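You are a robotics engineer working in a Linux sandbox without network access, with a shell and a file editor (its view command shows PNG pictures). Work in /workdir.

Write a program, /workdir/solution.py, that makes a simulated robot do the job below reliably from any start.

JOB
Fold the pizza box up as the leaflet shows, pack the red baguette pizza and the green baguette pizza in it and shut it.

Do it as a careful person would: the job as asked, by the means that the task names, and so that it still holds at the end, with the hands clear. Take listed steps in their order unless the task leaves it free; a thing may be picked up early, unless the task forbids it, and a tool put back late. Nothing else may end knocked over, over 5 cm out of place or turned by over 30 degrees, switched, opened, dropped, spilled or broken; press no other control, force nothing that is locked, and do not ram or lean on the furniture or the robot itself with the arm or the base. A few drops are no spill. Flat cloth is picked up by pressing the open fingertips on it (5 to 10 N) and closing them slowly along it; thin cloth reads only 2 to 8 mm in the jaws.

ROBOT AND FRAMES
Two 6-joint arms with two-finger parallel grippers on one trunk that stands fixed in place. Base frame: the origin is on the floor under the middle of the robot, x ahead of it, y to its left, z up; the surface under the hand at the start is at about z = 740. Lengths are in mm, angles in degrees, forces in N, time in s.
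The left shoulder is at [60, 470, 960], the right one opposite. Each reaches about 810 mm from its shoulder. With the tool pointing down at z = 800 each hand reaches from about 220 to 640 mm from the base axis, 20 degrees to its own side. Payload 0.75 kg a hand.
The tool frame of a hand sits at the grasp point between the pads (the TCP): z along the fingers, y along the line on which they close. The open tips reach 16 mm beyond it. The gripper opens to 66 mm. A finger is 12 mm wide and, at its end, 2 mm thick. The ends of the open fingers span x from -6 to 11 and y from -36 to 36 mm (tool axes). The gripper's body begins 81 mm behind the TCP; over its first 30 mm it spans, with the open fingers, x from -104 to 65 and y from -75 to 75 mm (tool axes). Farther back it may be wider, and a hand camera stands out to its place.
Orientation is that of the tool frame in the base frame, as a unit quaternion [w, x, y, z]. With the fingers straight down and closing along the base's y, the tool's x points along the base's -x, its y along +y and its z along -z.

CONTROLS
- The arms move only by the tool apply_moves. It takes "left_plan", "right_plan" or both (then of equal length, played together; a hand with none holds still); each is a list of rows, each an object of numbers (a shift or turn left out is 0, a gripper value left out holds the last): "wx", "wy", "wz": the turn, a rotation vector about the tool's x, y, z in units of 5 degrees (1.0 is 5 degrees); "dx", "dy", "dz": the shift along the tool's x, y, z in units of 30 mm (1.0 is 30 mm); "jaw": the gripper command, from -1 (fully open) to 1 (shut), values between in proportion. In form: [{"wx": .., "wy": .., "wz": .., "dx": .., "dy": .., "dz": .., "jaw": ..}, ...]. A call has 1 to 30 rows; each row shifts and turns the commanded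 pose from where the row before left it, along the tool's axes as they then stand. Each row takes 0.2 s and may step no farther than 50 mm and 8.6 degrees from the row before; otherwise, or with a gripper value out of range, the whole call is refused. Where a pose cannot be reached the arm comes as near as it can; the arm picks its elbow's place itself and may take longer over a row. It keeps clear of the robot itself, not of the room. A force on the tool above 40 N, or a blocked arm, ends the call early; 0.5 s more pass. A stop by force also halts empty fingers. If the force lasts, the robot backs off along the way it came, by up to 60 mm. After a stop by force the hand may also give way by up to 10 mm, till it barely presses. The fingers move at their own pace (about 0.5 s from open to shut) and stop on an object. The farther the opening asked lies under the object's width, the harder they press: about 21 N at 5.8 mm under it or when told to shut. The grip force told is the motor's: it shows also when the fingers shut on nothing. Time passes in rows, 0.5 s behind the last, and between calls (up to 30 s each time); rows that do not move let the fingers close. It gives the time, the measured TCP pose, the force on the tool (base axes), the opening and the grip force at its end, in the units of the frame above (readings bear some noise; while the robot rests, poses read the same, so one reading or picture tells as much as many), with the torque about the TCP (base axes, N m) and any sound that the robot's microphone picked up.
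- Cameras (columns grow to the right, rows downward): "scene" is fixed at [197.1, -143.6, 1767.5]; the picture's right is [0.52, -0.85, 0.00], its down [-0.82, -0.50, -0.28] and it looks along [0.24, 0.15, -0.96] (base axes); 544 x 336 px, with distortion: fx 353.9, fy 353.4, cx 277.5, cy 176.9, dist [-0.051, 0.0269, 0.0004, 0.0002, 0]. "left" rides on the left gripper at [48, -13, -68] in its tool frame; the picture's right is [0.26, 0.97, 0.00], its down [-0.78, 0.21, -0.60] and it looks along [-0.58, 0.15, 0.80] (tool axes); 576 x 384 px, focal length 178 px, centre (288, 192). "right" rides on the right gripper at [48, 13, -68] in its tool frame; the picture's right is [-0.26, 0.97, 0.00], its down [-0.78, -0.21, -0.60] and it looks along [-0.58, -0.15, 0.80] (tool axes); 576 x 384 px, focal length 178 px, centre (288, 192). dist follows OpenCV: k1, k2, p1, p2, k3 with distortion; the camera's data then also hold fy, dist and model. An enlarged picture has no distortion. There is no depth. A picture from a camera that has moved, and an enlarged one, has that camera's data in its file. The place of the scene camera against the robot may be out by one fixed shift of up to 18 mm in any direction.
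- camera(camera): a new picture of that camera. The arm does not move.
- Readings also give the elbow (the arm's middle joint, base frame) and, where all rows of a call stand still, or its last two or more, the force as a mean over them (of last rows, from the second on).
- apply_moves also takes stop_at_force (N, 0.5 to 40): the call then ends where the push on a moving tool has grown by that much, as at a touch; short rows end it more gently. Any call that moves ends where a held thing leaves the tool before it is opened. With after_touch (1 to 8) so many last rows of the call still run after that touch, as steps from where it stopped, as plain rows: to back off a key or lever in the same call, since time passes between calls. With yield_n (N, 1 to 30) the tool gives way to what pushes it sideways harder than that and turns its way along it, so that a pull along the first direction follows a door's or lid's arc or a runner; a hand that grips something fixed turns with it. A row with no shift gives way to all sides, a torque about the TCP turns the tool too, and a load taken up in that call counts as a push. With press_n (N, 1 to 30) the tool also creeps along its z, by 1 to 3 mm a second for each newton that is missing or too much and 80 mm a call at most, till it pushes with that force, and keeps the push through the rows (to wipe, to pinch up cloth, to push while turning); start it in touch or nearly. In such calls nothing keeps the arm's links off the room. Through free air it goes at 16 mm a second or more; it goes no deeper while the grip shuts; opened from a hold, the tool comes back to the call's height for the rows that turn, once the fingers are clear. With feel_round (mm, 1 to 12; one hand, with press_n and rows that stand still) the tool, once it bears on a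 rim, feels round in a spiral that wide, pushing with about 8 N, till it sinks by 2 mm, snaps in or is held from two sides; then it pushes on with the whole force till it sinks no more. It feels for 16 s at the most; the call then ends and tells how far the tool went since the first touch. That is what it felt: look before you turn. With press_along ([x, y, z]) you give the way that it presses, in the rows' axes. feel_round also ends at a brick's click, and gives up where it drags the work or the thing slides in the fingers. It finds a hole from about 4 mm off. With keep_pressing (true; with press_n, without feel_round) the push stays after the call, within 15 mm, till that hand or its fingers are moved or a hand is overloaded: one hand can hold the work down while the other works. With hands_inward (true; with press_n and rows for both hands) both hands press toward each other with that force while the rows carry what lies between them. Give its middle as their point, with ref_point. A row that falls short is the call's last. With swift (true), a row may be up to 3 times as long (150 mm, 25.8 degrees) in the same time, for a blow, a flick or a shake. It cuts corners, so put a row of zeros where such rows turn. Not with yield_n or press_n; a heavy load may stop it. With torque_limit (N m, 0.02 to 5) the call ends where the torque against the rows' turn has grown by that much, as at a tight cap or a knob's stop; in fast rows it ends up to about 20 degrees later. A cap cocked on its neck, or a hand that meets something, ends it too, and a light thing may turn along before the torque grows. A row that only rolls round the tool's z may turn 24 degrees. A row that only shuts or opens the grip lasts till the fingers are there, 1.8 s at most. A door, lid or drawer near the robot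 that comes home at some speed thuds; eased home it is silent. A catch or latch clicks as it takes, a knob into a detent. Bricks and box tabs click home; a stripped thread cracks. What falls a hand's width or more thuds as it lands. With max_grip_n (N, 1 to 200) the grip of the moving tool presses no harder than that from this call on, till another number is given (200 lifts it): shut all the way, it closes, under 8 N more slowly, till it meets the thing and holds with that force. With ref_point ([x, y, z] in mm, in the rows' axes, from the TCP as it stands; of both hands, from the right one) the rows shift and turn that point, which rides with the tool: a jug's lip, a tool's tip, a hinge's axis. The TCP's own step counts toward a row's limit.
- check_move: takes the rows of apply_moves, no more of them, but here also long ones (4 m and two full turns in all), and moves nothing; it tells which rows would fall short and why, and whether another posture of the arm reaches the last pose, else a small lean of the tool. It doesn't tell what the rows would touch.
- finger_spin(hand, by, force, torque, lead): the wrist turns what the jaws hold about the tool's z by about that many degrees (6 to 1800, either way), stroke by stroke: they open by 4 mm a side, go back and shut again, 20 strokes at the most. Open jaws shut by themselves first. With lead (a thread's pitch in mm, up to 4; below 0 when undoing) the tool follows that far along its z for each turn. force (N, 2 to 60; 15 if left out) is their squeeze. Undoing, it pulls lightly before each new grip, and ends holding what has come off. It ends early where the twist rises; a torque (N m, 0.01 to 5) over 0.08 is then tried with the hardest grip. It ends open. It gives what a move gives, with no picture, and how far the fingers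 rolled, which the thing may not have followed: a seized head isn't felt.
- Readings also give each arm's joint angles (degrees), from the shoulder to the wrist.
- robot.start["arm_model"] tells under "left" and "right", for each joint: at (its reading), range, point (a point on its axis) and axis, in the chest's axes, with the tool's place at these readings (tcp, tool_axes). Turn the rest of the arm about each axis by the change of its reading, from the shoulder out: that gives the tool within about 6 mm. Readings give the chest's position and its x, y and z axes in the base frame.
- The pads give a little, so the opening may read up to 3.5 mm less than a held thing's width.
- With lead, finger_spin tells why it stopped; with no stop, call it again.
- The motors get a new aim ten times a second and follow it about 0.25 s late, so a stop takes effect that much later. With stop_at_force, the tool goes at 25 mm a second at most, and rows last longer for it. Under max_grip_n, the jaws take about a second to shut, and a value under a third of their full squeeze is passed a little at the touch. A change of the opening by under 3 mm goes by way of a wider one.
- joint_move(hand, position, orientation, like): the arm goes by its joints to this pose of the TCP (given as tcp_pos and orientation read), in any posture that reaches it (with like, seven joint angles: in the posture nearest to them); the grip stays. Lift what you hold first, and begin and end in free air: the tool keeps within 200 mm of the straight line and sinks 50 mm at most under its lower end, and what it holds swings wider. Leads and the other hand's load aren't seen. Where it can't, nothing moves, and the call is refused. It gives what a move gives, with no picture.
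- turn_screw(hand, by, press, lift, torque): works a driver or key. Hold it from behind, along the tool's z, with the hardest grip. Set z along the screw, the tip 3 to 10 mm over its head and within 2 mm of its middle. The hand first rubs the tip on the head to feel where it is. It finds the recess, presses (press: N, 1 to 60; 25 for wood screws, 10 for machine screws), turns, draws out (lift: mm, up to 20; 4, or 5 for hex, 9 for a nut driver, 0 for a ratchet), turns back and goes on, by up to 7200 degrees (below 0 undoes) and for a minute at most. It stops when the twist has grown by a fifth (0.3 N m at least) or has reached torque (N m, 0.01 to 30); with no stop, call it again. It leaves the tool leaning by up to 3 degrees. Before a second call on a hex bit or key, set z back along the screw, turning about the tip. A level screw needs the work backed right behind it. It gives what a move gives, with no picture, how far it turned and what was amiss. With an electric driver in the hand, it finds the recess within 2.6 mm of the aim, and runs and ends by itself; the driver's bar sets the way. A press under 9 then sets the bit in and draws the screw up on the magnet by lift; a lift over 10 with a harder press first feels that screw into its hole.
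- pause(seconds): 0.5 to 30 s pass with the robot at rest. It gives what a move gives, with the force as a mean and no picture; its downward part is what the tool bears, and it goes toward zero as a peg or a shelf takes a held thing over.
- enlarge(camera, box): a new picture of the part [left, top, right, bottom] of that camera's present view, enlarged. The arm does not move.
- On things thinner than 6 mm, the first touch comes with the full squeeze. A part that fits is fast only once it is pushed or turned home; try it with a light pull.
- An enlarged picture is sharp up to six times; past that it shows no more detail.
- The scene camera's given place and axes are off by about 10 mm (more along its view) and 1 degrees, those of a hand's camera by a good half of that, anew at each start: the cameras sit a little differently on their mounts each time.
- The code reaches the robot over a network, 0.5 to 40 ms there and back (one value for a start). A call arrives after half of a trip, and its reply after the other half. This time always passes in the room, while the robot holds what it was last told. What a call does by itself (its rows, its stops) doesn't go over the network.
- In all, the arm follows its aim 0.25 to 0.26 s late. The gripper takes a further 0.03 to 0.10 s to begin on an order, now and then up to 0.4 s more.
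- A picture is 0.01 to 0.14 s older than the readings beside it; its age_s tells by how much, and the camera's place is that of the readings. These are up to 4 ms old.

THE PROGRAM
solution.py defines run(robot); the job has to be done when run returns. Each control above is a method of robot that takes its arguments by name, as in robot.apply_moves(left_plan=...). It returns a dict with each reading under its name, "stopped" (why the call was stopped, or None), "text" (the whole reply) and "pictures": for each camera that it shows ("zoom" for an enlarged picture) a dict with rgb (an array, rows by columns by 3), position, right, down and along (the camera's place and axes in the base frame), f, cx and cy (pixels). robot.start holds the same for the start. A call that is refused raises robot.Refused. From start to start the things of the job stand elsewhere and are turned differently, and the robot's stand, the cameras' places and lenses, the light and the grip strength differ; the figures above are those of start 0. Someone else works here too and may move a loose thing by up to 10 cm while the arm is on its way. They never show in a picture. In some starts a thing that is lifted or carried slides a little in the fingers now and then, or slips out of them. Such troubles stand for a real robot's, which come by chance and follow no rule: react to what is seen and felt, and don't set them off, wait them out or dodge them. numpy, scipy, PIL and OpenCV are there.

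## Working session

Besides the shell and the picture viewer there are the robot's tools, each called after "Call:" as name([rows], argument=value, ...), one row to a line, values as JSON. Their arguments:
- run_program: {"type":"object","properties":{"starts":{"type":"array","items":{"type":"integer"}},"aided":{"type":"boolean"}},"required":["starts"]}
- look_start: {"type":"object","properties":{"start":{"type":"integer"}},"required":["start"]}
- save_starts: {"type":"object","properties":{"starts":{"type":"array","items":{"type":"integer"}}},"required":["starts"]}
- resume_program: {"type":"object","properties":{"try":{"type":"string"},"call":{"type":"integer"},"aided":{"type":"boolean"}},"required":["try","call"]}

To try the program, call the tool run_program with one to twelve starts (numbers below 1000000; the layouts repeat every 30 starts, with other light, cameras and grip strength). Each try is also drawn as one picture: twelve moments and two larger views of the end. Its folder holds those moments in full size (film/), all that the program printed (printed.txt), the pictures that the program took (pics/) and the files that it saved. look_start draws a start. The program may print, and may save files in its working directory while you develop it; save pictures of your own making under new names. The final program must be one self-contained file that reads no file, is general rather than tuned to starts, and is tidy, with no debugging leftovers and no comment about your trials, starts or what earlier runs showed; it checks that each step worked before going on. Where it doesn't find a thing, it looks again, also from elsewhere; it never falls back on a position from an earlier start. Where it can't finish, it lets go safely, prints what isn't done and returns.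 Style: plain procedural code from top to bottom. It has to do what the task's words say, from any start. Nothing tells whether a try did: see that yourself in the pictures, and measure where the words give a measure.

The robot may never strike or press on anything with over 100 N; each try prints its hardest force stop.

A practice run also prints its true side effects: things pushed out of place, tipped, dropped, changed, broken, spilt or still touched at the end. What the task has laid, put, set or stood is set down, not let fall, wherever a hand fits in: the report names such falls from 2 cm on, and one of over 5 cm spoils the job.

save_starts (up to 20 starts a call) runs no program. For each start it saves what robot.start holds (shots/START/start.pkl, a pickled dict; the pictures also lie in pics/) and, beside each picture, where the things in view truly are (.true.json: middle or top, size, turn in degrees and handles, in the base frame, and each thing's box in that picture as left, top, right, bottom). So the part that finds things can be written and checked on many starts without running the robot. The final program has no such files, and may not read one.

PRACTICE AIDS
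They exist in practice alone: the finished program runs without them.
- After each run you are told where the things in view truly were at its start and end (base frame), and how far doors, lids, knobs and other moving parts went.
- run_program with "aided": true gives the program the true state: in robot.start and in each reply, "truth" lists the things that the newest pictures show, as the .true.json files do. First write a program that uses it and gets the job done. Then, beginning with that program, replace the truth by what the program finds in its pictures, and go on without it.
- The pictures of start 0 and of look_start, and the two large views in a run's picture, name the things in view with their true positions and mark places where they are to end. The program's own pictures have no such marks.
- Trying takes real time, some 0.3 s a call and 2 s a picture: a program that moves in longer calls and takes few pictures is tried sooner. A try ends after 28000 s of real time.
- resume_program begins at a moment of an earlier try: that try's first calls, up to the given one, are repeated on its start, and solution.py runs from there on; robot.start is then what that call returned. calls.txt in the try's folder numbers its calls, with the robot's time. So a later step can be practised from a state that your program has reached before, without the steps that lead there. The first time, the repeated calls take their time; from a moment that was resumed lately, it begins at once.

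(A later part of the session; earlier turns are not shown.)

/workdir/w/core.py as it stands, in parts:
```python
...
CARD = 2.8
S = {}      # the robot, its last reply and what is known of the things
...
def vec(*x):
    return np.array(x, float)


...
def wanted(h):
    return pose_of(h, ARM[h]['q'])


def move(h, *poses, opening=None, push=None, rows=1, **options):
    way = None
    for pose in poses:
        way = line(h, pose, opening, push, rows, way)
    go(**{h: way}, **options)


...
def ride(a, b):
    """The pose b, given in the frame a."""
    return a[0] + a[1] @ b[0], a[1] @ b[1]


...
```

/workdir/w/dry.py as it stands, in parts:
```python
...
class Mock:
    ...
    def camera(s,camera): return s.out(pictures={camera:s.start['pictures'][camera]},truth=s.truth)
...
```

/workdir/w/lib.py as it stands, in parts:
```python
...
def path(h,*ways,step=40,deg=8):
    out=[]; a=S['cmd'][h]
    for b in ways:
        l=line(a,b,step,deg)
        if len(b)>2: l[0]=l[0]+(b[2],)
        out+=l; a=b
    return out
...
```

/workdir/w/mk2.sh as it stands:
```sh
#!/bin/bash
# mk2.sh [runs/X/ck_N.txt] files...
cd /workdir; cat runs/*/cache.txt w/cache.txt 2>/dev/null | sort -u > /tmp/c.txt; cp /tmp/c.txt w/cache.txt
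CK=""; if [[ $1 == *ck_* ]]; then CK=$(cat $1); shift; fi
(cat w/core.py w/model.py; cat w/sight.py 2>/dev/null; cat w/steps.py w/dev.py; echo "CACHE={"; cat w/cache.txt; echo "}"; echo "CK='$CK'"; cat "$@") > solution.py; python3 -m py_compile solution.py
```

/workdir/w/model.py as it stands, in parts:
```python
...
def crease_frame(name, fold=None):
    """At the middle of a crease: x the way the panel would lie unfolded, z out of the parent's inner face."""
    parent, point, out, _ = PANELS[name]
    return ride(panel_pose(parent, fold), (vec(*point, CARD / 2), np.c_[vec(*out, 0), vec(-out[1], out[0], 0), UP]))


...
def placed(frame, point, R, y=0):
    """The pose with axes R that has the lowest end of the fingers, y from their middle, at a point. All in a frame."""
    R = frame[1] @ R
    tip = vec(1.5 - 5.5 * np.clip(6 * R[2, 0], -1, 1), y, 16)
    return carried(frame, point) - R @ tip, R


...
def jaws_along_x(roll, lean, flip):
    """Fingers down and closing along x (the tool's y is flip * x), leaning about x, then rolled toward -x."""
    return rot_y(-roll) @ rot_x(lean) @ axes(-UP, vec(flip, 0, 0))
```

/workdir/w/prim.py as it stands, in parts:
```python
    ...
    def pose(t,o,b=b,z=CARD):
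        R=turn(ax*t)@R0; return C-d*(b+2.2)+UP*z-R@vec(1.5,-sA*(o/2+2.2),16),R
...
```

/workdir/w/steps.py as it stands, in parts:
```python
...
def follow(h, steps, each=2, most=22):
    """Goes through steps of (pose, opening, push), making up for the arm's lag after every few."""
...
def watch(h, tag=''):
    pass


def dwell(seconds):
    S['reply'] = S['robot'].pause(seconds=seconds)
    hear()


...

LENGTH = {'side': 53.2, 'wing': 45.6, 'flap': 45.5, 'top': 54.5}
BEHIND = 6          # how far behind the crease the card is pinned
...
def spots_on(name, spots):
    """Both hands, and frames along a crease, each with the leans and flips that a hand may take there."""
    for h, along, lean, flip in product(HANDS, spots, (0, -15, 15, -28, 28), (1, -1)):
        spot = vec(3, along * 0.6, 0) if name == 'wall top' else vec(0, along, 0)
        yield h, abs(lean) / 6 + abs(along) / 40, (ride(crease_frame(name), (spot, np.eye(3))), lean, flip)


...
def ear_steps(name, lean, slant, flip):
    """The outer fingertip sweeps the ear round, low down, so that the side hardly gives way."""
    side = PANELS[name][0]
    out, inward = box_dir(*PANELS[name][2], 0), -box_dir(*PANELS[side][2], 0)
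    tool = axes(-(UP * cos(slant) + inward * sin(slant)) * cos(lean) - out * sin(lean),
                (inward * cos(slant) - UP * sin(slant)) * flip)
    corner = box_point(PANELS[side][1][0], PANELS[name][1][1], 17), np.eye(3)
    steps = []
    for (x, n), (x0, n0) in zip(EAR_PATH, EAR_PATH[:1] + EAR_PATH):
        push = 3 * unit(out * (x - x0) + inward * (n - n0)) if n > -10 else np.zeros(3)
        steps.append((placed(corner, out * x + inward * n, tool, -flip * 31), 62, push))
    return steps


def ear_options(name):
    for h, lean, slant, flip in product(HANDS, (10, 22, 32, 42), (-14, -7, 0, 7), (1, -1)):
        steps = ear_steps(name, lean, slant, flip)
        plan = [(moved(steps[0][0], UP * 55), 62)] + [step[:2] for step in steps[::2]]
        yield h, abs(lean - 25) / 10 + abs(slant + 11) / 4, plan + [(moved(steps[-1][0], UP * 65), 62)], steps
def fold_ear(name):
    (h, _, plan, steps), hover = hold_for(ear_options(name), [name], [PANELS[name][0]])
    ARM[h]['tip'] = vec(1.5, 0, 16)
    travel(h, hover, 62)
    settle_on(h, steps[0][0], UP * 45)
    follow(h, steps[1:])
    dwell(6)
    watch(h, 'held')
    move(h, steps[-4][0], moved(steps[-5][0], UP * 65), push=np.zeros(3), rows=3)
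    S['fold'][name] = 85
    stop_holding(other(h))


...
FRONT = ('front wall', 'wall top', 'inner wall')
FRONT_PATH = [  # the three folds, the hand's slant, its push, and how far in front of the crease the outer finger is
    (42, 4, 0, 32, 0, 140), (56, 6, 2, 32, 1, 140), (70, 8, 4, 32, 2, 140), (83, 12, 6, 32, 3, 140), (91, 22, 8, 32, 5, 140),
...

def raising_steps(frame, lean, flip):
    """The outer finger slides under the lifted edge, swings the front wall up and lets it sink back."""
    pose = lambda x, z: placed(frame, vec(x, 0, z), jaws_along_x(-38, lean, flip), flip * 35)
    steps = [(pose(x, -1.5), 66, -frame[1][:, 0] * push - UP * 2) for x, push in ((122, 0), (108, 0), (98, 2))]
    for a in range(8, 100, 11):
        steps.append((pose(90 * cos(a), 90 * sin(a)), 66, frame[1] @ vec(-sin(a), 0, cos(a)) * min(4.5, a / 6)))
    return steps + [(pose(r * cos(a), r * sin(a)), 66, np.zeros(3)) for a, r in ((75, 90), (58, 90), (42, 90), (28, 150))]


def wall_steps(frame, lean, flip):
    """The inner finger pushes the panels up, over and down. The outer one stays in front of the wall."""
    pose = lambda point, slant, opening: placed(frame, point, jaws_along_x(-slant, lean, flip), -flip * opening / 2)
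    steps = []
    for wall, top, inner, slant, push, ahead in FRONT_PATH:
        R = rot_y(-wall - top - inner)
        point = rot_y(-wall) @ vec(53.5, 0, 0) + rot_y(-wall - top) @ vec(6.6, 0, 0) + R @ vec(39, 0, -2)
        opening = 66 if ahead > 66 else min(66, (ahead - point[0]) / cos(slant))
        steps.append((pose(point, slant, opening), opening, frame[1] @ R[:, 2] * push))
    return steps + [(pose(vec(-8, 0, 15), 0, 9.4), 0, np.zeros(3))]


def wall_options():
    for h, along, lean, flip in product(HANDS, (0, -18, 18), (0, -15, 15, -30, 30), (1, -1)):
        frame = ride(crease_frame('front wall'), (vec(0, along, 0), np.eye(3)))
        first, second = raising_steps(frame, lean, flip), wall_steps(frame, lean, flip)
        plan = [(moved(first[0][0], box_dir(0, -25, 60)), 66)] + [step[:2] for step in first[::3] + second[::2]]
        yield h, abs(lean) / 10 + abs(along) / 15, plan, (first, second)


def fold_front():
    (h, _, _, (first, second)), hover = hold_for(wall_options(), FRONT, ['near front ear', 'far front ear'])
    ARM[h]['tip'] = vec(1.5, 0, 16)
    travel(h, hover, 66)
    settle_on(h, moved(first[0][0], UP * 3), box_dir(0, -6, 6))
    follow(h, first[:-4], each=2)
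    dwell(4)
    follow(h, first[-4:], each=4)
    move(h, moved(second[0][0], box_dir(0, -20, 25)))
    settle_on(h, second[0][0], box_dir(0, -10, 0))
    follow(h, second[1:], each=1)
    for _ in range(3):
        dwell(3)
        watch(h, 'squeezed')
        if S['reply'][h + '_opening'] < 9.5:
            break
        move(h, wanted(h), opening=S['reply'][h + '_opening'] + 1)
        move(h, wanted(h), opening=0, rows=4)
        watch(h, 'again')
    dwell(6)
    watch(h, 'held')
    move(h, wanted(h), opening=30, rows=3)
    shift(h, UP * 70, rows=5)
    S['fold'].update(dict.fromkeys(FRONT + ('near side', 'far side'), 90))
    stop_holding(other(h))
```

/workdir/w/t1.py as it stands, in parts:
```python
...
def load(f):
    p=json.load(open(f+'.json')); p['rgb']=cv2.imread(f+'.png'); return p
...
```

Call:
resume_program(try="063_start22", call=256, aided=true)

```text
start 22: the program ran to its end; ended at 752 s after 142 calls; force stops 0; side effects: none; picture: runs/068_start22/film.png
truly, at the start (base frame, mm): pizza box middle [382.0, 96.0, 741.0], turned 2.0 degrees; red baguette pizza middle [612.0, -184.0, 761.0], turned -52.0 degrees; pizza box inside top [382.0, 98.0, 743.0], turned 2.0 degrees; green baguette pizza middle [573.0, -129.0, 761.0], turned -57.0 degrees; pizza box left back ear middle [260.0, 215.0, 741.0], turned to 0.0 degrees (shut 90.0, open 0.0); pizza box left side middle [264.0, 92.0, 741.0], turned to -0.0 degrees (shut 90.0, open 0.0); pizza box back wall middle [378.0, 219.0, 741.0], turned to -0.0 degrees (shut 90.0, open 0.0); pizza box left lid wing middle [267.0, 337.0, 741.0], turned to 0.0 degrees (shut 90.0, open 0.0); pizza box lid middle [375.0, 337.0, 741.0], turned to 0.0 degrees (shut 90.0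, open 0.0); pizza box right back ear middle [496.0, 222.0, 741.0], turned to 0.0 degrees (shut 90.0, open 0.0); pizza box right side middle [500.0, 99.0, 741.0], turned to 0.0 degrees (shut 90.0, open 0.0); pizza box left front ear middle [267.0, -30.0, 741.0], turned to -0.0 degrees (shut 90.0, open 0.0); pizza box front wall middle [385.0, -27.0, 741.0], turned to -0.0 degrees (shut 90.0, open 0.0); pizza box wall top middle [386.0, -57.0, 741.0], turned to -0.0 degrees (shut 90.0, open 0.0); pizza box right lid wing middle [483.0, 344.0, 741.0], turned to 0.0 degrees (shut 90.0, open 0.0); pizza box inner wall middle [387.0, -87.0, 741.0], turned to -0.0 degrees (shut 90.0, open 0.0)
truly, at the end (base frame, mm): pizza box middle [398.0, 107.0, 741.0], turned 0.0 degrees; red baguette pizza middle [612.0, -184.0, 761.0], turned -52.0 degrees; pizza box inside top [398.0, 109.0, 743.0], turned 0.0 degrees; green baguette pizza middle [573.0, -129.0, 761.0], turned -57.0 degrees; red napkin middle [386.0, -402.0, 757.0], its own corners [[403.0, -472.0, 741.0], [484.0, -377.0, 764.0], [423.0, -279.0, 741.0], [307.0, -412.0, 741.0]], 34% lying open; pizza box lid flap middle [398.0, 462.0, 742.0], turned to 0.0 degrees (shut 90.0, open 0.0); pizza box left lid wing middle [290.0, 352.0, 742.0], turned to 0.1 degrees (shut 90.0, open 0.0); pizza box lid middle [398.0, 348.0, 741.0], turned to -0.0 degrees (shut 90.0, open 0.0); pizza box right lid wing middle [506.0, 352.0, 742.0], turned to 0.5 degrees (shut 90.0, open 0.0); pizza box left back ear middle [333.0, 198.0, 771.0], turned to 94.9 degrees (shut 90.0, open 0.0); pizza box back wall middle [398.0, 230.0, 741.0], turned to 0.0 degrees (shut 90.0, open 0.0); brown pot lid middle [441.0, 652.0, 747.0], turned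 90.0 degrees; pizza box right back ear middle [462.0, 197.0, 770.0], turned to 95.5 degrees (shut 90.0, open 0.0); yellow dish cloth middle [614.0, -403.0, 754.0], its own corners [[714.0, -404.0, 751.0], [663.0, -365.0, 741.0], [511.0, -377.0, 741.0], [633.0, -517.0, 742.0]], 37% lying open; blue pot lid middle [536.0, 652.0, 747.0], turned 90.0 degrees; pizza box left side middle [304.0, 107.0, 768.0], turned to 84.7 degrees (shut 90.0, open 0.0)
truly, parts that move: pizza box left back ear turns from 90 (shut) to 0 (open) degrees: 0 at the start, 0 to 96.2 on the way, 94.9 at the end; pizza box left side turns from 90 (shut) to 0 (open) degrees: -0 at the start, -0 to 90.4 on the way, 84.7 at the end; pizza box back wall turns from 90 (shut) to 0 (open) degrees: -0 at the start, -0.2 to 0.1 on the way, 0 at the end; pizza box left lid wing turns from 90 (shut) to 0 (open) degrees: 0 at the start, 0 to 0.1 on the way, 0.1 at the end; pizza box lid turns from 90 (shut) to 0 (open) degrees: 0 at the start, -0.1 to 0.1 on the way, -0 at the end; pizza box right back ear turns from 90 (shut) to 0 (open) degrees: 0 at the start, 0 to 96.8 on the way, 95.5 at the end; pizza box right side turns from 90 (shut) to 0 (open) degrees: 0 at the start, 0 to 87.8 on the way, 85.4 at the end; pizza box left front ear turns from 90 (shut) to 0 (open) degrees: -0 at the start, -0 to 97.7 on the way, 88.5 at the end

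  r level -3.2 19 -8,-153,3 e 1,1,1 f 2,-2,16 o 66,1 
  r grip -8,-151,3 e 1,2,1 f -5,-12,26 o 52,13 
  r 10 -7,-148,3 e 0,2,1 f -2,-7,19 o 51,13 T=3 I=19
  r 21 -7,-148,3 e 0,3,2 f 1,-7,19 o 49,15 I=28
LOOK  310 [390, 140, 742] 2.0 ns=84 fs=85 nfe=97 ffe=91 nbe=95 fbe=96 I=11
  r landed (15, 1) 21 -20,-153,3 e 1,0,2 f -3,-3,15 o 65,0 T=0
  r level -2.1 -33 -20,-152,3 e 1,0,2 f 0,-6,20 o 64,0 
  r level -2.7 -31 -20,-152,2 e 1,0,2 f 1,-6,18 o 64,0 
  r level -3.2 37 -21,-151,3 e 2,-1,1 f 1,-1,13 o 66,1 
  r grip -21,-149,3 e 1,0,1 f -4,-13,26 o 54,14 
  r 10 -20,-146,3 e 1,-1,2 f 0,-6,19 o 53,14 T=3 I=23
  r 21 -20,-145,2 e 1,-1,2 f 1,-7,20 o 52,15 T=6 I=32
LOOK  328 [389, 156, 742] 3.0 ns=84 fs=85 nfe=97 ffe=91 nbe=95 fbe=96 I=14
  l landed (15, 1) 21 -19,-153,3 e 0,0,1 f -1,0,17 o 66,0 T=0
  l level -2.1 -1 -19,-153,3 e 0,0,1 f 0,-2,25 o 66,0 
  l grip -19,-150,3 e 0,1,1 f 2,-12,19 o 56,14 
  l 10 -19,-150,4 e 0,2,1 f 3,-11,22 o 50,15 T=4 I=26
  l 21 -19,-149,3 e 1,4,1 f 3,-12,20 o 47,15 I=37
LOOK  344 [386, 163, 741] 5.0 ns=84 fs=85 nfe=97 ffe=91 nbe=95 fbe=96 I=18
[ck 14 call 345] STEP drag
LOOK  355 [398, 107, 741] 0.0 ns=85 fs=85 nfe=97 ffe=91 nbe=95 fbe=96 I=18
[ck 15 call 356] STEP front
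  l holds 50,15,4 e 0,0,1 f -1,3,25 o 0,19 T=-0
  r  -13,-184,21 e -5,7,0 f -4,-6,4 o 66,1 
  r  -21,-154,34 e 3,-4,1 f 0,-1,-2 o 66,0 F=6 T=4 I=24
  r  -21,-140,70 e 3,-7,-2 f 0,-1,-3 o 66,1 F=25 T=6 I=26
  r  -21,-121,94 e 3,-4,-1 f 0,0,-4 o 66,1 F=46
  r  -20,-91,115 e 2,-3,-6 f 0,-4,0 o 66,1 F=66
  r  -20,-58,115 e 2,-1,-2 f -2,-3,2 o 66,0 F=82 T=8 I=30
  r  -17,-205,87 e -1,3,7 f 1,2,-1 o 66,0 F=45 T=1 I=19
  r  -19,-175,66 e 1,-2,2 f 0,-1,-1 o 66,0 F=53
  r  -20,-150,82 e 2,-1,-3 f -3,-3,0 o 65,0 F=68
  r  -19,-124,83 e 1,-1,0 f -2,-3,0 o 65,0 F=81 T=4 I=22
  r  -19,-102,78 e 1,-1,0 f -1,-4,1 o 65,0 F=90 T=6 I=27
  r  -19,-90,69 e 1,-1,1 f -1,-4,3 o 66,0 ffe=96 T=13 I=38
  r  -19,-84,57 e 1,1,1 f -1,-2,4 o 66,2 T=15 I=55
  r  -19,-82,39 e 1,4,7 f -3,-3,4 o 63,0 I=85
  r  -16,-80,30 e -2,4,3 f -2,-2,4 o 54,1 nfe=95 ffe=92 T=12 I=105
  r  -15,-83,22 e -3,6,4 f -2,-1,4 o 45,2 nfe=90 ffe=90 I=123
  r  -15,-81,25 e -3,0,-3 f -3,-1,4 o 37,1 I=125
  r  -15,-83,23 e -3,-2,-4 f -2,1,3 o 29,7 T=20
  r  -15,-87,22 e -3,-6,-6 f 0,-2,1 o 20,21 ns=86 fs=86 T=33
  r squeezed -15,-93,21 e -3,0,-5 f 1,-4,8 o 8,20 T=58 I=122
  r held -15,-93,21 e -3,0,-5 f 0,-5,8 o 8,21 T=59
LOOK  397 [398, 107, 741] 0.0 ns=85 fs=85 nfe=88 ffe=89 nbe=95 fbe=96 F=52 T=33 I=72
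[ck 16 call 398]
```

```bash
cd /workdir
python3 - <<'E'
s=open('w/steps.py').read()
a=s.index("FRONT_PATH = ["); b=s.index("def raising_steps")
s=s[:a]+'''FRONT_PATH = [  # the three folds, the place pushed, the hand's slant, its push, and the outer finger's place
    (42, 0, 4, 36, 32, 0, 140), (56, 2, 6, 32, 32, 1, 140), (70, 3, 8, 26, 32, 2, 140), (83, 4, 8, 21, 32, 3, 140),
    (91, 16, 10, 19, 32, 8, 140), (91, 34, 10, 19, 32, 10, 140), (91, 54, 10, 19, 32, 10, 140), (91, 74, 11, 21, 30, 10, 20),
    (91, 92, 14, 25, 25, 9, 6), (91, 97, 28, 31, 18, 8, 3), (91, 97, 44, 36, 10, 8, 2), (91, 97, 58, 38, 3, 8, 2)]


'''+s[b:]
s=s.replace("for wall, top, inner, slant, push, ahead in","for wall, top, inner, out, slant, push, ahead in").replace("R @ vec(39, 0, -2)","R @ vec(out, 0, -2)")
s=s.replace("'top': 54.5}","'wall': 51.5}")
s=s.replace("""        spot = vec(3, along * 0.6, 0) if name == 'wall top' else vec(0, along, 0)
        yield h, abs(lean) / 6 + abs(along) / 40, (ride(crease_frame(name), (spot, np.eye(3))), lean, flip)""","""        yield h, abs(lean) / 6 + abs(along) / 40, (ride(crease_frame(name), (vec(0, along, 0), np.eye(3))), lean, flip)""")
open('w/steps.py','w').write(s)
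E
cat > w/e25.py <<'E'
STEPS=[('',None,0)]*15+[('front',fold_front,1)]
E
w/mk2.sh runs/066_start22/ck_286.txt w/e25.py
```

```text
(no output)
```

Call:
resume_program(try="066_start22", call=286, aided=true)

```text
start 22: the program ran to its end; ended at 624 s after 50 calls; force stops 0; side effects: none; picture: runs/069_start22/film.png
truly, at the start (base frame, mm): pizza box middle [382.0, 96.0, 741.0], turned 2.0 degrees; red baguette pizza middle [612.0, -184.0, 761.0], turned -52.0 degrees; pizza box inside top [382.0, 98.0, 743.0], turned 2.0 degrees; green baguette pizza middle [573.0, -129.0, 761.0], turned -57.0 degrees; pizza box left back ear middle [260.0, 215.0, 741.0], turned to 0.0 degrees (shut 90.0, open 0.0); pizza box left side middle [264.0, 92.0, 741.0], turned to -0.0 degrees (shut 90.0, open 0.0); pizza box back wall middle [378.0, 219.0, 741.0], turned to -0.0 degrees (shut 90.0, open 0.0); pizza box left lid wing middle [267.0, 337.0, 741.0], turned to 0.0 degrees (shut 90.0, open 0.0); pizza box lid middle [375.0, 337.0, 741.0], turned to 0.0 degrees (shut 90.0, open 0.0); pizza box right back ear middle [496.0, 222.0, 741.0], turned to 0.0 degrees (shut 90.0, open 0.0); pizza box right side middle [500.0, 99.0, 741.0], turned to 0.0 degrees (shut 90.0, open 0.0); pizza box left front ear middle [267.0, -30.0, 741.0], turned to -0.0 degrees (shut 90.0, open 0.0); pizza box front wall middle [385.0, -27.0, 741.0], turned to -0.0 degrees (shut 90.0, open 0.0); pizza box wall top middle [386.0, -57.0, 741.0], turned to -0.0 degrees (shut 90.0, open 0.0); pizza box right lid wing middle [483.0, 344.0, 741.0], turned to 0.0 degrees (shut 90.0, open 0.0); pizza box inner wall middle [387.0, -87.0, 741.0], turned to -0.0 degrees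 (shut 90.0, open 0.0)
truly, at the end (base frame, mm): pizza box middle [399.0, 105.0, 741.0], turned 0.0 degrees; red baguette pizza middle [612.0, -184.0, 761.0], turned -52.0 degrees; pizza box inside top [399.0, 106.0, 743.0], turned 0.0 degrees; green baguette pizza middle [573.0, -129.0, 761.0], turned -57.0 degrees; red napkin middle [386.0, -402.0, 757.0], its own corners [[403.0, -472.0, 741.0], [484.0, -377.0, 764.0], [423.0, -279.0, 741.0], [307.0, -412.0, 741.0]], 34% lying open; pizza box lid flap middle [397.0, 459.0, 742.0], turned to 0.0 degrees (shut 90.0, open 0.0); pizza box left lid wing middle [290.0, 349.0, 742.0], turned to 0.1 degrees (shut 90.0, open 0.0); pizza box lid middle [398.0, 346.0, 742.0], turned to -0.1 degrees (shut 90.0, open 0.0); pizza box right lid wing middle [506.0, 350.0, 742.0], turned to 0.5 degrees (shut 90.0, open 0.0); pizza box left back ear middle [334.0, 195.0, 771.0], turned to 95.7 degrees (shut 90.0, open 0.0); pizza box back wall middle [399.0, 228.0, 742.0], turned to 0.1 degrees (shut 90.0, open 0.0); brown pot lid middle [441.0, 652.0, 747.0], turned 90.0 degrees; pizza box right back ear middle [463.0, 195.0, 770.0], turned to 96.4 degrees (shut 90.0, open 0.0); yellow dish cloth middle [614.0, -403.0, 754.0], its own corners [[714.0, -404.0, 751.0], [663.0, -365.0, 741.0], [511.0, -377.0, 741.0], [633.0, -517.0, 742.0]], 37% lying open; blue pot lid middle [536.0, 652.0, 747.0], turned 90.0 degrees; pizza box left side middle [305.0, 104.0, 768.0], turned to 84.8 degrees (shut 90.0, open 0.0)
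truly, parts that move: pizza box left back ear turns from 90 (shut) to 0 (open) degrees: 0 at the start, 0 to 95.8 on the way, 95.7 at the end; pizza box left side turns from 90 (shut) to 0 (open) degrees: -0 at the start, -0 to 90 on the way, 84.8 at the end; pizza box back wall turns from 90 (shut) to 0 (open) degrees: -0 at the start, -0 to 0.4 on the way, 0.1 at the end; pizza box left lid wing turns from 90 (shut) to 0 (open) degrees: 0 at the start, 0 to 0.1 on the way, 0.1 at the end; pizza box lid turns from 90 (shut) to 0 (open) degrees: 0 at the start, -0.1 to 0 on the way, -0.1 at the end; pizza box right back ear turns from 90 (shut) to 0 (open) degrees: 0 at the start, 0 to 96.5 on the way, 96.4 at the end; pizza box right side turns from 90 (shut) to 0 (open) degrees: 0 at the start, 0 to 90 on the way, 85.4 at the end; pizza box left front ear turns from 90 (shut) to 0 (open) degrees: -0 at the start, -0 to 112.8 on the way, 88.6 at the end
STEP front
  l holds 49,16,4 e 1,-1,0 f 0,2,24 o 0,20 T=0
  r  -14,-184,21 e -4,7,0 f -4,-8,10 o 66,1 
  r  -16,-161,33 e -2,3,3 f 0,-3,-2 o 66,0 F=7 T=5 I=11
  r  -20,-140,73 e 2,-7,-5 f 0,-1,-4 o 66,0 F=30 T=8 I=13
  r  -22,-120,96 e 4,-4,-2 f 1,-2,-3 o 66,1 F=50
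  r  -23,-89,113 e 5,-5,-4 f -2,-4,0 o 66,2 F=72 T=7 I=11
  r  -22,-57,112 e 4,-2,0 f -3,-6,2 o 66,0 ffe=95 F=91 T=8
  r  -17,-207,88 e -1,5,5 f 1,1,-1 o 66,0 ffe=92 F=50 T=1 I=7
  r  -18,-174,63 e 0,0,-1 f -1,-3,1 o 66,0 F=59
  r  -20,-149,67 e 2,-1,-1 f -2,-2,1 o 66,0 F=72
  r  -21,-130,65 e 3,-2,0 f -2,-3,1 o 66,0 F=85
  r  -22,-114,61 e 4,0,1 f -2,-6,3 o 65,0 nfe=104 ffe=104 F=91 T=11 I=14
  r  -21,-106,56 e 3,-2,2 f -2,-6,6 o 66,0 nfe=113 ffe=111 T=28 I=17
  r  -21,-100,48 e 3,-2,3 f -2,-3,8 o 66,1 T=50
  r  -21,-95,43 e 3,2,3 f -6,-7,12 o 56,1 nfe=99 ffe=98 T=64 I=25
  r  -17,-85,44 e -1,2,-3 f -8,-5,14 o 43,1 ns=87 fs=87 nfe=100 T=69 I=31
  r  -11,-88,26 e -7,7,5 f -4,-2,5 o 39,1 ns=90 fs=90 nfe=90 ffe=90 F=88 T=96 I=42
  r  -10,-87,25 e -8,5,-1 f -2,-1,6 o 34,2 I=48
  r  -10,-90,22 e -8,5,-3 f -2,-1,4 o 27,2 I=61
  r  -10,-88,22 e -7,-5,-6 f 1,-2,0 o 20,26 I=64
  r squeezed -11,-88,22 e -7,-5,-6 f 2,-2,1 o 20,25 T=95 I=66
  r again -19,-88,21 e 1,-5,-4 f 2,-1,6 o 20,24 
  r squeezed -19,-88,21 e 1,-5,-4 f 1,-2,6 o 20,24 T=93 I=69
  r again -23,-88,20 e 5,-5,-4 f -1,-4,6 o 20,24 
  r squeezed -23,-88,20 e 5,-5,-4 f -1,-3,5 o 20,23 T=90 I=72
  r again -24,-88,19 e 6,-5,-3 f 1,-2,9 o 18,26 T=84 I=81
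  r held -24,-89,19 e 6,-4,-3 f 0,-1,7 o 18,24 T=81 I=85
LOOK  335 [399, 105, 741] 0.0 ns=85 fs=85 nfe=89 ffe=89 nbe=96 fbe=96 F=52 T=55 I=48
[ck 16 call 336]
```

```bash
cd /workdir; ls runs/069_start22 runs/069_start22/pics runs/069_start22/film | head -70; tail -30 runs/069_start22/calls.txt
```

```text
runs/069_start22:
calls.txt
ck_336.txt
film
film.png
log.pkl
pics
printed.txt
solution.py

runs/069_start22/film:
00_521s.png
01_521s.png
02_549s.png
03_549s.png
04_549s.png
05_578s.png
06_578s.png
07_609s.png
08_609s.png
09_609s.png
10_624s.png
11_624s.png

runs/069_start22/pics:
388_zoom.json
388_zoom.png
307 573.5 s apply_moves
308 574.4 s apply_moves
309 575.3 s apply_moves
310 576.2 s apply_moves
311 577.1 s apply_moves
312 578.0 s apply_moves
313 578.9 s apply_moves
314 579.8 s apply_moves
315 580.7 s apply_moves
316 581.6 s apply_moves
317 582.5 s apply_moves
318 584.0 s apply_moves
319 587.5 s pause
320 588.7 s apply_moves
321 590.0 s apply_moves
322 593.5 s pause
323 594.7 s apply_moves
324 596.2 s apply_moves
325 599.7 s pause
326 601.0 s apply_moves
327 602.5 s apply_moves
328 609.0 s pause
329 610.3 s apply_moves
330 611.8 s apply_moves
331 612.9 s apply_moves
332 613.8 s apply_moves
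333 618.5 s apply_moves
334 623.1 s apply_moves
335 623.1 s enlarge
336 624.1 s pause
```

View /workdir/runs/069_start22/film.png

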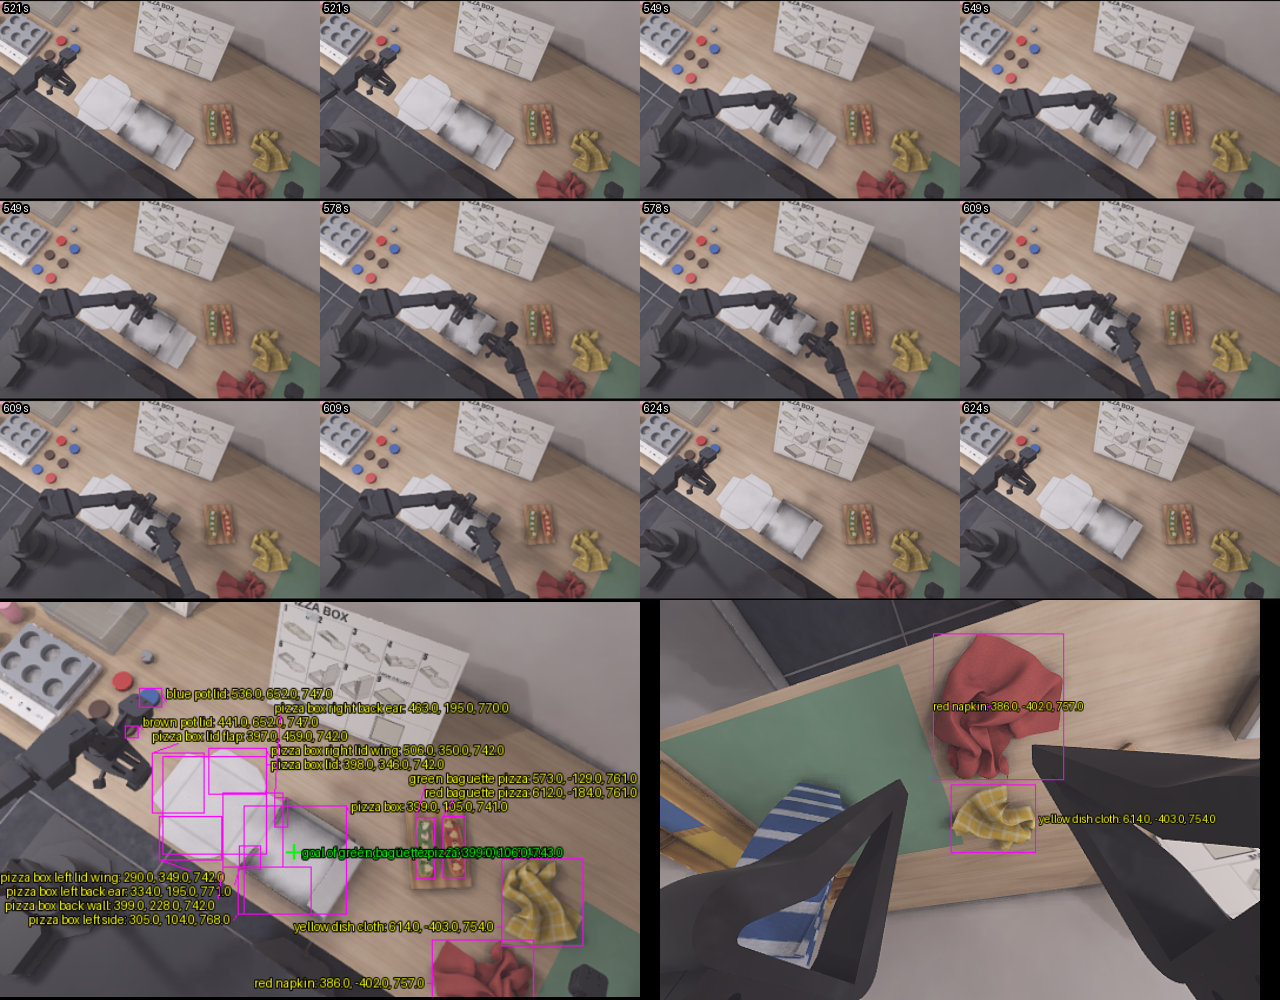

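```bash
cd /workdir; cat > solution.py <<'E'
def run(robot):
    seen={}
    for c in ('left','right'):
        r=robot.camera(camera=c)
        t=r['truth']; t=t['things'] if isinstance(t,dict) else t
        seen.update({x['name']:x for x in t})
    for n in ('pizza box','pizza box front wall','pizza box wall top','pizza box inner wall','pizza box left front ear'):
        print(seen.get(n))
E
python3 - <<'E'
import json
t=json.load(open('/workdir/shots/22/pics/000_scene.true.json')) if __import__('os').path.exists('/workdir/shots/22/pics/000_scene.true.json') else None
t=t['things'] if isinstance(t,dict) else t
for x in t:
    if x['name'] in ('pizza box','pizza box front wall','pizza box wall top','pizza box inner wall'): print(x)
E
```

```text
{'name': 'pizza box', 'centre': [382.0, 96.0, 741.0], 'size': [183.0, 193.0, 3.0], 'yaw': 2.0, 'tilt': 0, 'foot_top_z': [740.0, 743.0], 'box': [205, 179, 300, 272]}
{'name': 'pizza box front wall', 'centre': [385.0, -27.0, 741.0], 'moves': 'turns', 'axis': [-1.0, -0.03, 0.0], 'pivot': [384.0, -1.0, 741.0], 'now': -0.0, 'shut_open': [90.0, 0.0], 'box': [265, 215, 318, 283]}
{'name': 'pizza box wall top', 'centre': [386.0, -57.0, 741.0], 'moves': 'turns', 'axis': [-1.0, -0.03, 0.0], 'pivot': [386.0, -54.0, 741.0], 'now': -0.0, 'shut_open': [90.0, 0.0], 'box': [284, 225, 319, 283]}
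{'name': 'pizza box inner wall', 'centre': [387.0, -87.0, 741.0], 'handles': [[387.0, -105.0, 741.0]], 'moves': 'turns', 'axis': [-1.0, -0.03, 0.0], 'pivot': [386.0, -61.0, 741.0], 'now': -0.0, 'shut_open': [90.0, 0.0], 'box': [285, 227, 334, 293]}
```

Call:
resume_program(try="069_start22", call=322, aided=true)

```text
start 22: the program ran to its end; ended at 594 s after 2 calls; force stops 0; side effects: pizza box is still touched; pizza box front is still touched; pizza box inner is still touched; picture: runs/070_start22/film.png
truly, at the start (base frame, mm): pizza box middle [382.0, 96.0, 741.0], turned 2.0 degrees; red baguette pizza middle [612.0, -184.0, 761.0], turned -52.0 degrees; pizza box inside top [382.0, 98.0, 743.0], turned 2.0 degrees; green baguette pizza middle [573.0, -129.0, 761.0], turned -57.0 degrees; pizza box left back ear middle [260.0, 215.0, 741.0], turned to 0.0 degrees (shut 90.0, open 0.0); pizza box left side middle [264.0, 92.0, 741.0], turned to -0.0 degrees (shut 90.0, open 0.0); pizza box back wall middle [378.0, 219.0, 741.0], turned to -0.0 degrees (shut 90.0, open 0.0); pizza box left lid wing middle [267.0, 337.0, 741.0], turned to 0.0 degrees (shut 90.0, open 0.0); pizza box lid middle [375.0, 337.0, 741.0], turned to 0.0 degrees (shut 90.0, open 0.0); pizza box right back ear middle [496.0, 222.0, 741.0], turned to 0.0 degrees (shut 90.0, open 0.0); pizza box right side middle [500.0, 99.0, 741.0], turned to 0.0 degrees (shut 90.0, open 0.0); pizza box left front ear middle [267.0, -30.0, 741.0], turned to -0.0 degrees (shut 90.0, open 0.0); pizza box front wall middle [385.0, -27.0, 741.0], turned to -0.0 degrees (shut 90.0, open 0.0); pizza box wall top middle [386.0, -57.0, 741.0], turned to -0.0 degrees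 (shut 90.0, open 0.0); pizza box right lid wing middle [483.0, 344.0, 741.0], turned to 0.0 degrees (shut 90.0, open 0.0); pizza box inner wall middle [387.0, -87.0, 741.0], turned to -0.0 degrees (shut 90.0, open 0.0)
truly, at the end (base frame, mm): pizza box middle [399.0, 105.0, 741.0], turned 0.0 degrees; red baguette pizza middle [612.0, -184.0, 761.0], turned -52.0 degrees; pizza box inside top [399.0, 106.0, 743.0], turned 0.0 degrees; green baguette pizza middle [573.0, -129.0, 761.0], turned -57.0 degrees; pizza box inner wall middle [399.0, 23.0, 770.0], turned to 68.9 degrees (shut 90.0, open 0.0); pizza box front wall middle [399.0, 8.0, 768.0], turned to 88.9 degrees (shut 90.0, open 0.0); pizza box wall top middle [399.0, 11.0, 794.0], turned to 92.6 degrees (shut 90.0, open 0.0); pizza box right side middle [491.0, 105.0, 768.0], turned to 89.8 degrees (shut 90.0, open 0.0); pizza box right back ear middle [461.0, 195.0, 768.0], turned to 96.4 degrees (shut 90.0, open 0.0); pizza box back wall middle [398.0, 228.0, 741.0], turned to 0.1 degrees (shut 90.0, open 0.0); pizza box left side middle [307.0, 104.0, 768.0], turned to 89.8 degrees (shut 90.0, open 0.0); pizza box left back ear middle [336.0, 195.0, 768.0], turned to 95.8 degrees (shut 90.0, open 0.0); pizza box lid middle [398.0, 346.0, 742.0], turned to -0.1 degrees (shut 90.0, open 0.0); pizza box right lid wing middle [506.0, 350.0, 742.0], turned to 0.5 degrees (shut 90.0, open 0.0); pizza box left lid wing middle [290.0, 349.0, 742.0], turned to 0.1 degrees (shut 90.0, open 0.0); serving board middle [593.0, -157.0, 746.0], turned -55.0 degrees
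truly, parts that move: pizza box left back ear turns from 90 (shut) to 0 (open) degrees: 0 at the start, 0 to 95.8 on the way, 95.8 at the end; pizza box left side turns from 90 (shut) to 0 (open) degrees: -0 at the start, -0 to 90 on the way, 89.8 at the end; pizza box back wall turns from 90 (shut) to 0 (open) degrees: -0 at the start, -0 to 0.1 on the way, 0.1 at the end; pizza box left lid wing turns from 90 (shut) to 0 (open) degrees: 0 at the start, 0 to 0.1 on the way, 0.1 at the end; pizza box lid turns from 90 (shut) to 0 (open) degrees: 0 at the start, -0.1 to 0 on the way, -0.1 at the end; pizza box right back ear turns from 90 (shut) to 0 (open) degrees: 0 at the start, 0 to 96.5 on the way, 96.4 at the end; pizza box right side turns from 90 (shut) to 0 (open) degrees: 0 at the start, 0 to 90 on the way, 89.8 at the end; pizza box left front ear turns from 90 (shut) to 0 (open) degrees: -0 at the start, -0 to 112.8 on the way, 89.5 at the end
{'name': 'pizza box', 'centre': [399.0, 105.0, 741.0], 'size': [183.0, 193.0, 3.0], 'yaw': 0.0, 'tilt': 0, 'foot_top_z': [740.0, 743.0]}
{'name': 'pizza box front wall', 'centre': [399.0, 8.0, 768.0], 'moves': 'turns', 'axis': [-1.0, 0.0, 0.0], 'pivot': [399.0, 8.0, 741.0], 'now': 88.9, 'shut_open': [90.0, 0.0]}
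{'name': 'pizza box wall top', 'centre': [399.0, 11.0, 794.0], 'moves': 'turns', 'axis': [-1.0, 0.0, 0.0], 'pivot': [399.0, 7.0, 794.0], 'now': 92.6, 'shut_open': [90.0, 0.0]}
{'name': 'pizza box inner wall', 'centre': [399.0, 23.0, 770.0], 'handles': [[399.0, 29.0, 753.0]], 'moves': 'turns', 'axis': [-1.0, 0.0, 0.0], 'pivot': [399.0, 14.0, 794.0], 'now': 68.9, 'shut_open': [90.0, 0.0]}
{'name': 'pizza box left front ear', 'centre': [337.0, 11.0, 768.0], 'handles': [[360.0, 11.0, 758.0]], 'moves': 'turns', 'axis': [0.0, 0.0, 1.0], 'pivot': [308.0, 11.0, 769.0], 'now': 89.5, 'shut_open': [90.0, 0.0]}
```

```bash
cd /workdir; ls runs/070_start22/pics; python3 - <<'E'
from PIL import Image
import glob
fs=sorted(glob.glob('/workdir/runs/070_start22/pics/*.png'))
ims=[Image.open(f).resize((1152,768),Image.LANCZOS) for f in fs[-2:]]
o=Image.new('RGB',(1152,1536))
for i,m in enumerate(ims): o.paste(m,(0,768*i))
o.save('/workdir/w/t.png')
E
```

```text
376_left.json
376_left.png
377_right.json
377_right.png
```

View /workdir/w/t.png

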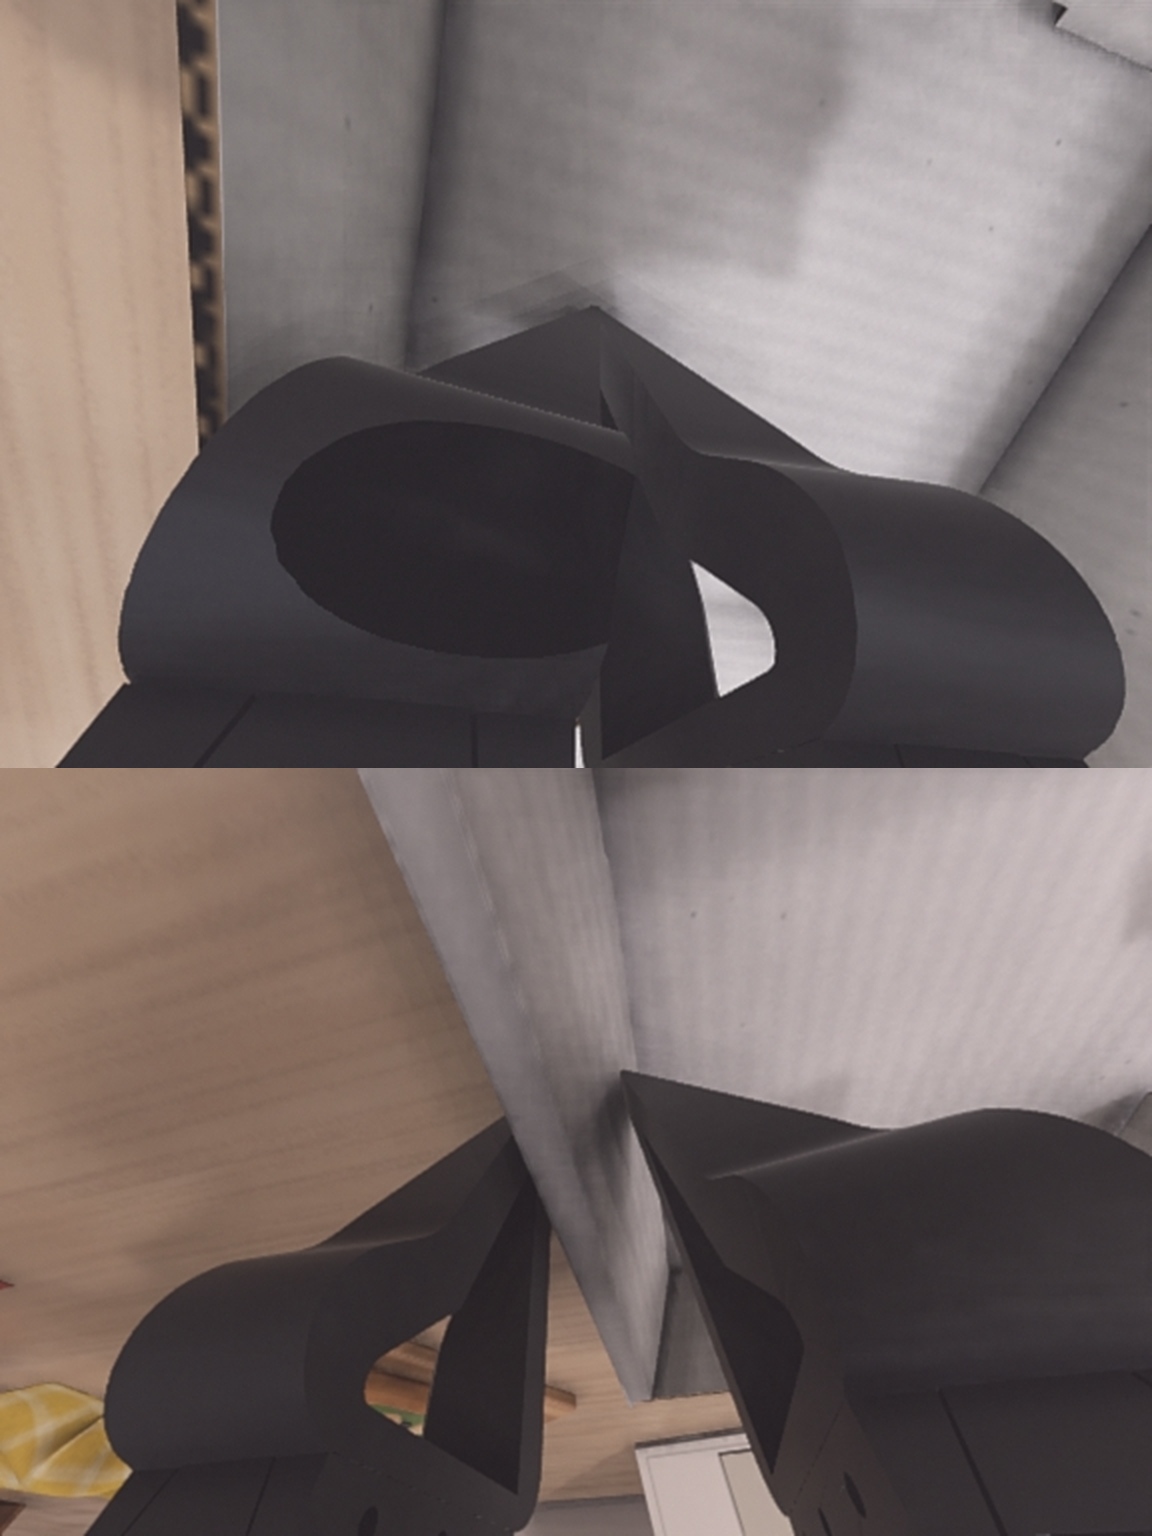

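```bash
cd /workdir
python3 - <<'E'
s=open('w/steps.py').read()
s=s.replace("""    return steps + [(pose(vec(-8, 0, 15), 0, 9.4), 0, np.zeros(3))]
""","""    return steps


def round_wall(frame, lean, flip, opening):
    \"\"\"The pose with the fingertips just over the base and the outer finger against the front wall.\"\"\"
    return placed(frame, vec(CARD / 2, 0, 4.5), jaws_along_x(-2, lean, flip), flip * opening / 2)
""")
s=s.replace("plan, (first, second)\n","plan, (first, second, (frame, lean, flip))\n").replace("(h, _, _, (first, second)), hover","(h, _, _, (first, second, spot)), hover")
a=s.index("    for _ in range(3):\n        dwell(3)"); b=s.index("    dwell(6)\n    watch(h, 'held')\n    move(h, wanted(h), opening=30")
s=s[:a]+"""    follow(h, [(round_wall(*spot, 34), 34, np.zeros(3))] * 2, each=1)
    for _ in range(8):
        move(h, round_wall(*spot, max(10, S['reply'][h + '_opening'] - 10)), opening=0, rows=4)
        watch(h, 'shut')
        dwell(3)
        watch(h, 'squeezed')
        if S['reply'][h + '_opening'] < 9.5:
            break
        move(h, round_wall(*spot, S['reply'][h + '_opening']), opening=S['reply'][h + '_opening'] + 1)
"""+s[b:]
open('w/steps.py','w').write(s)
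E
w/mk2.sh runs/066_start22/ck_286.txt w/e25.py
```

```text
(no output)
```

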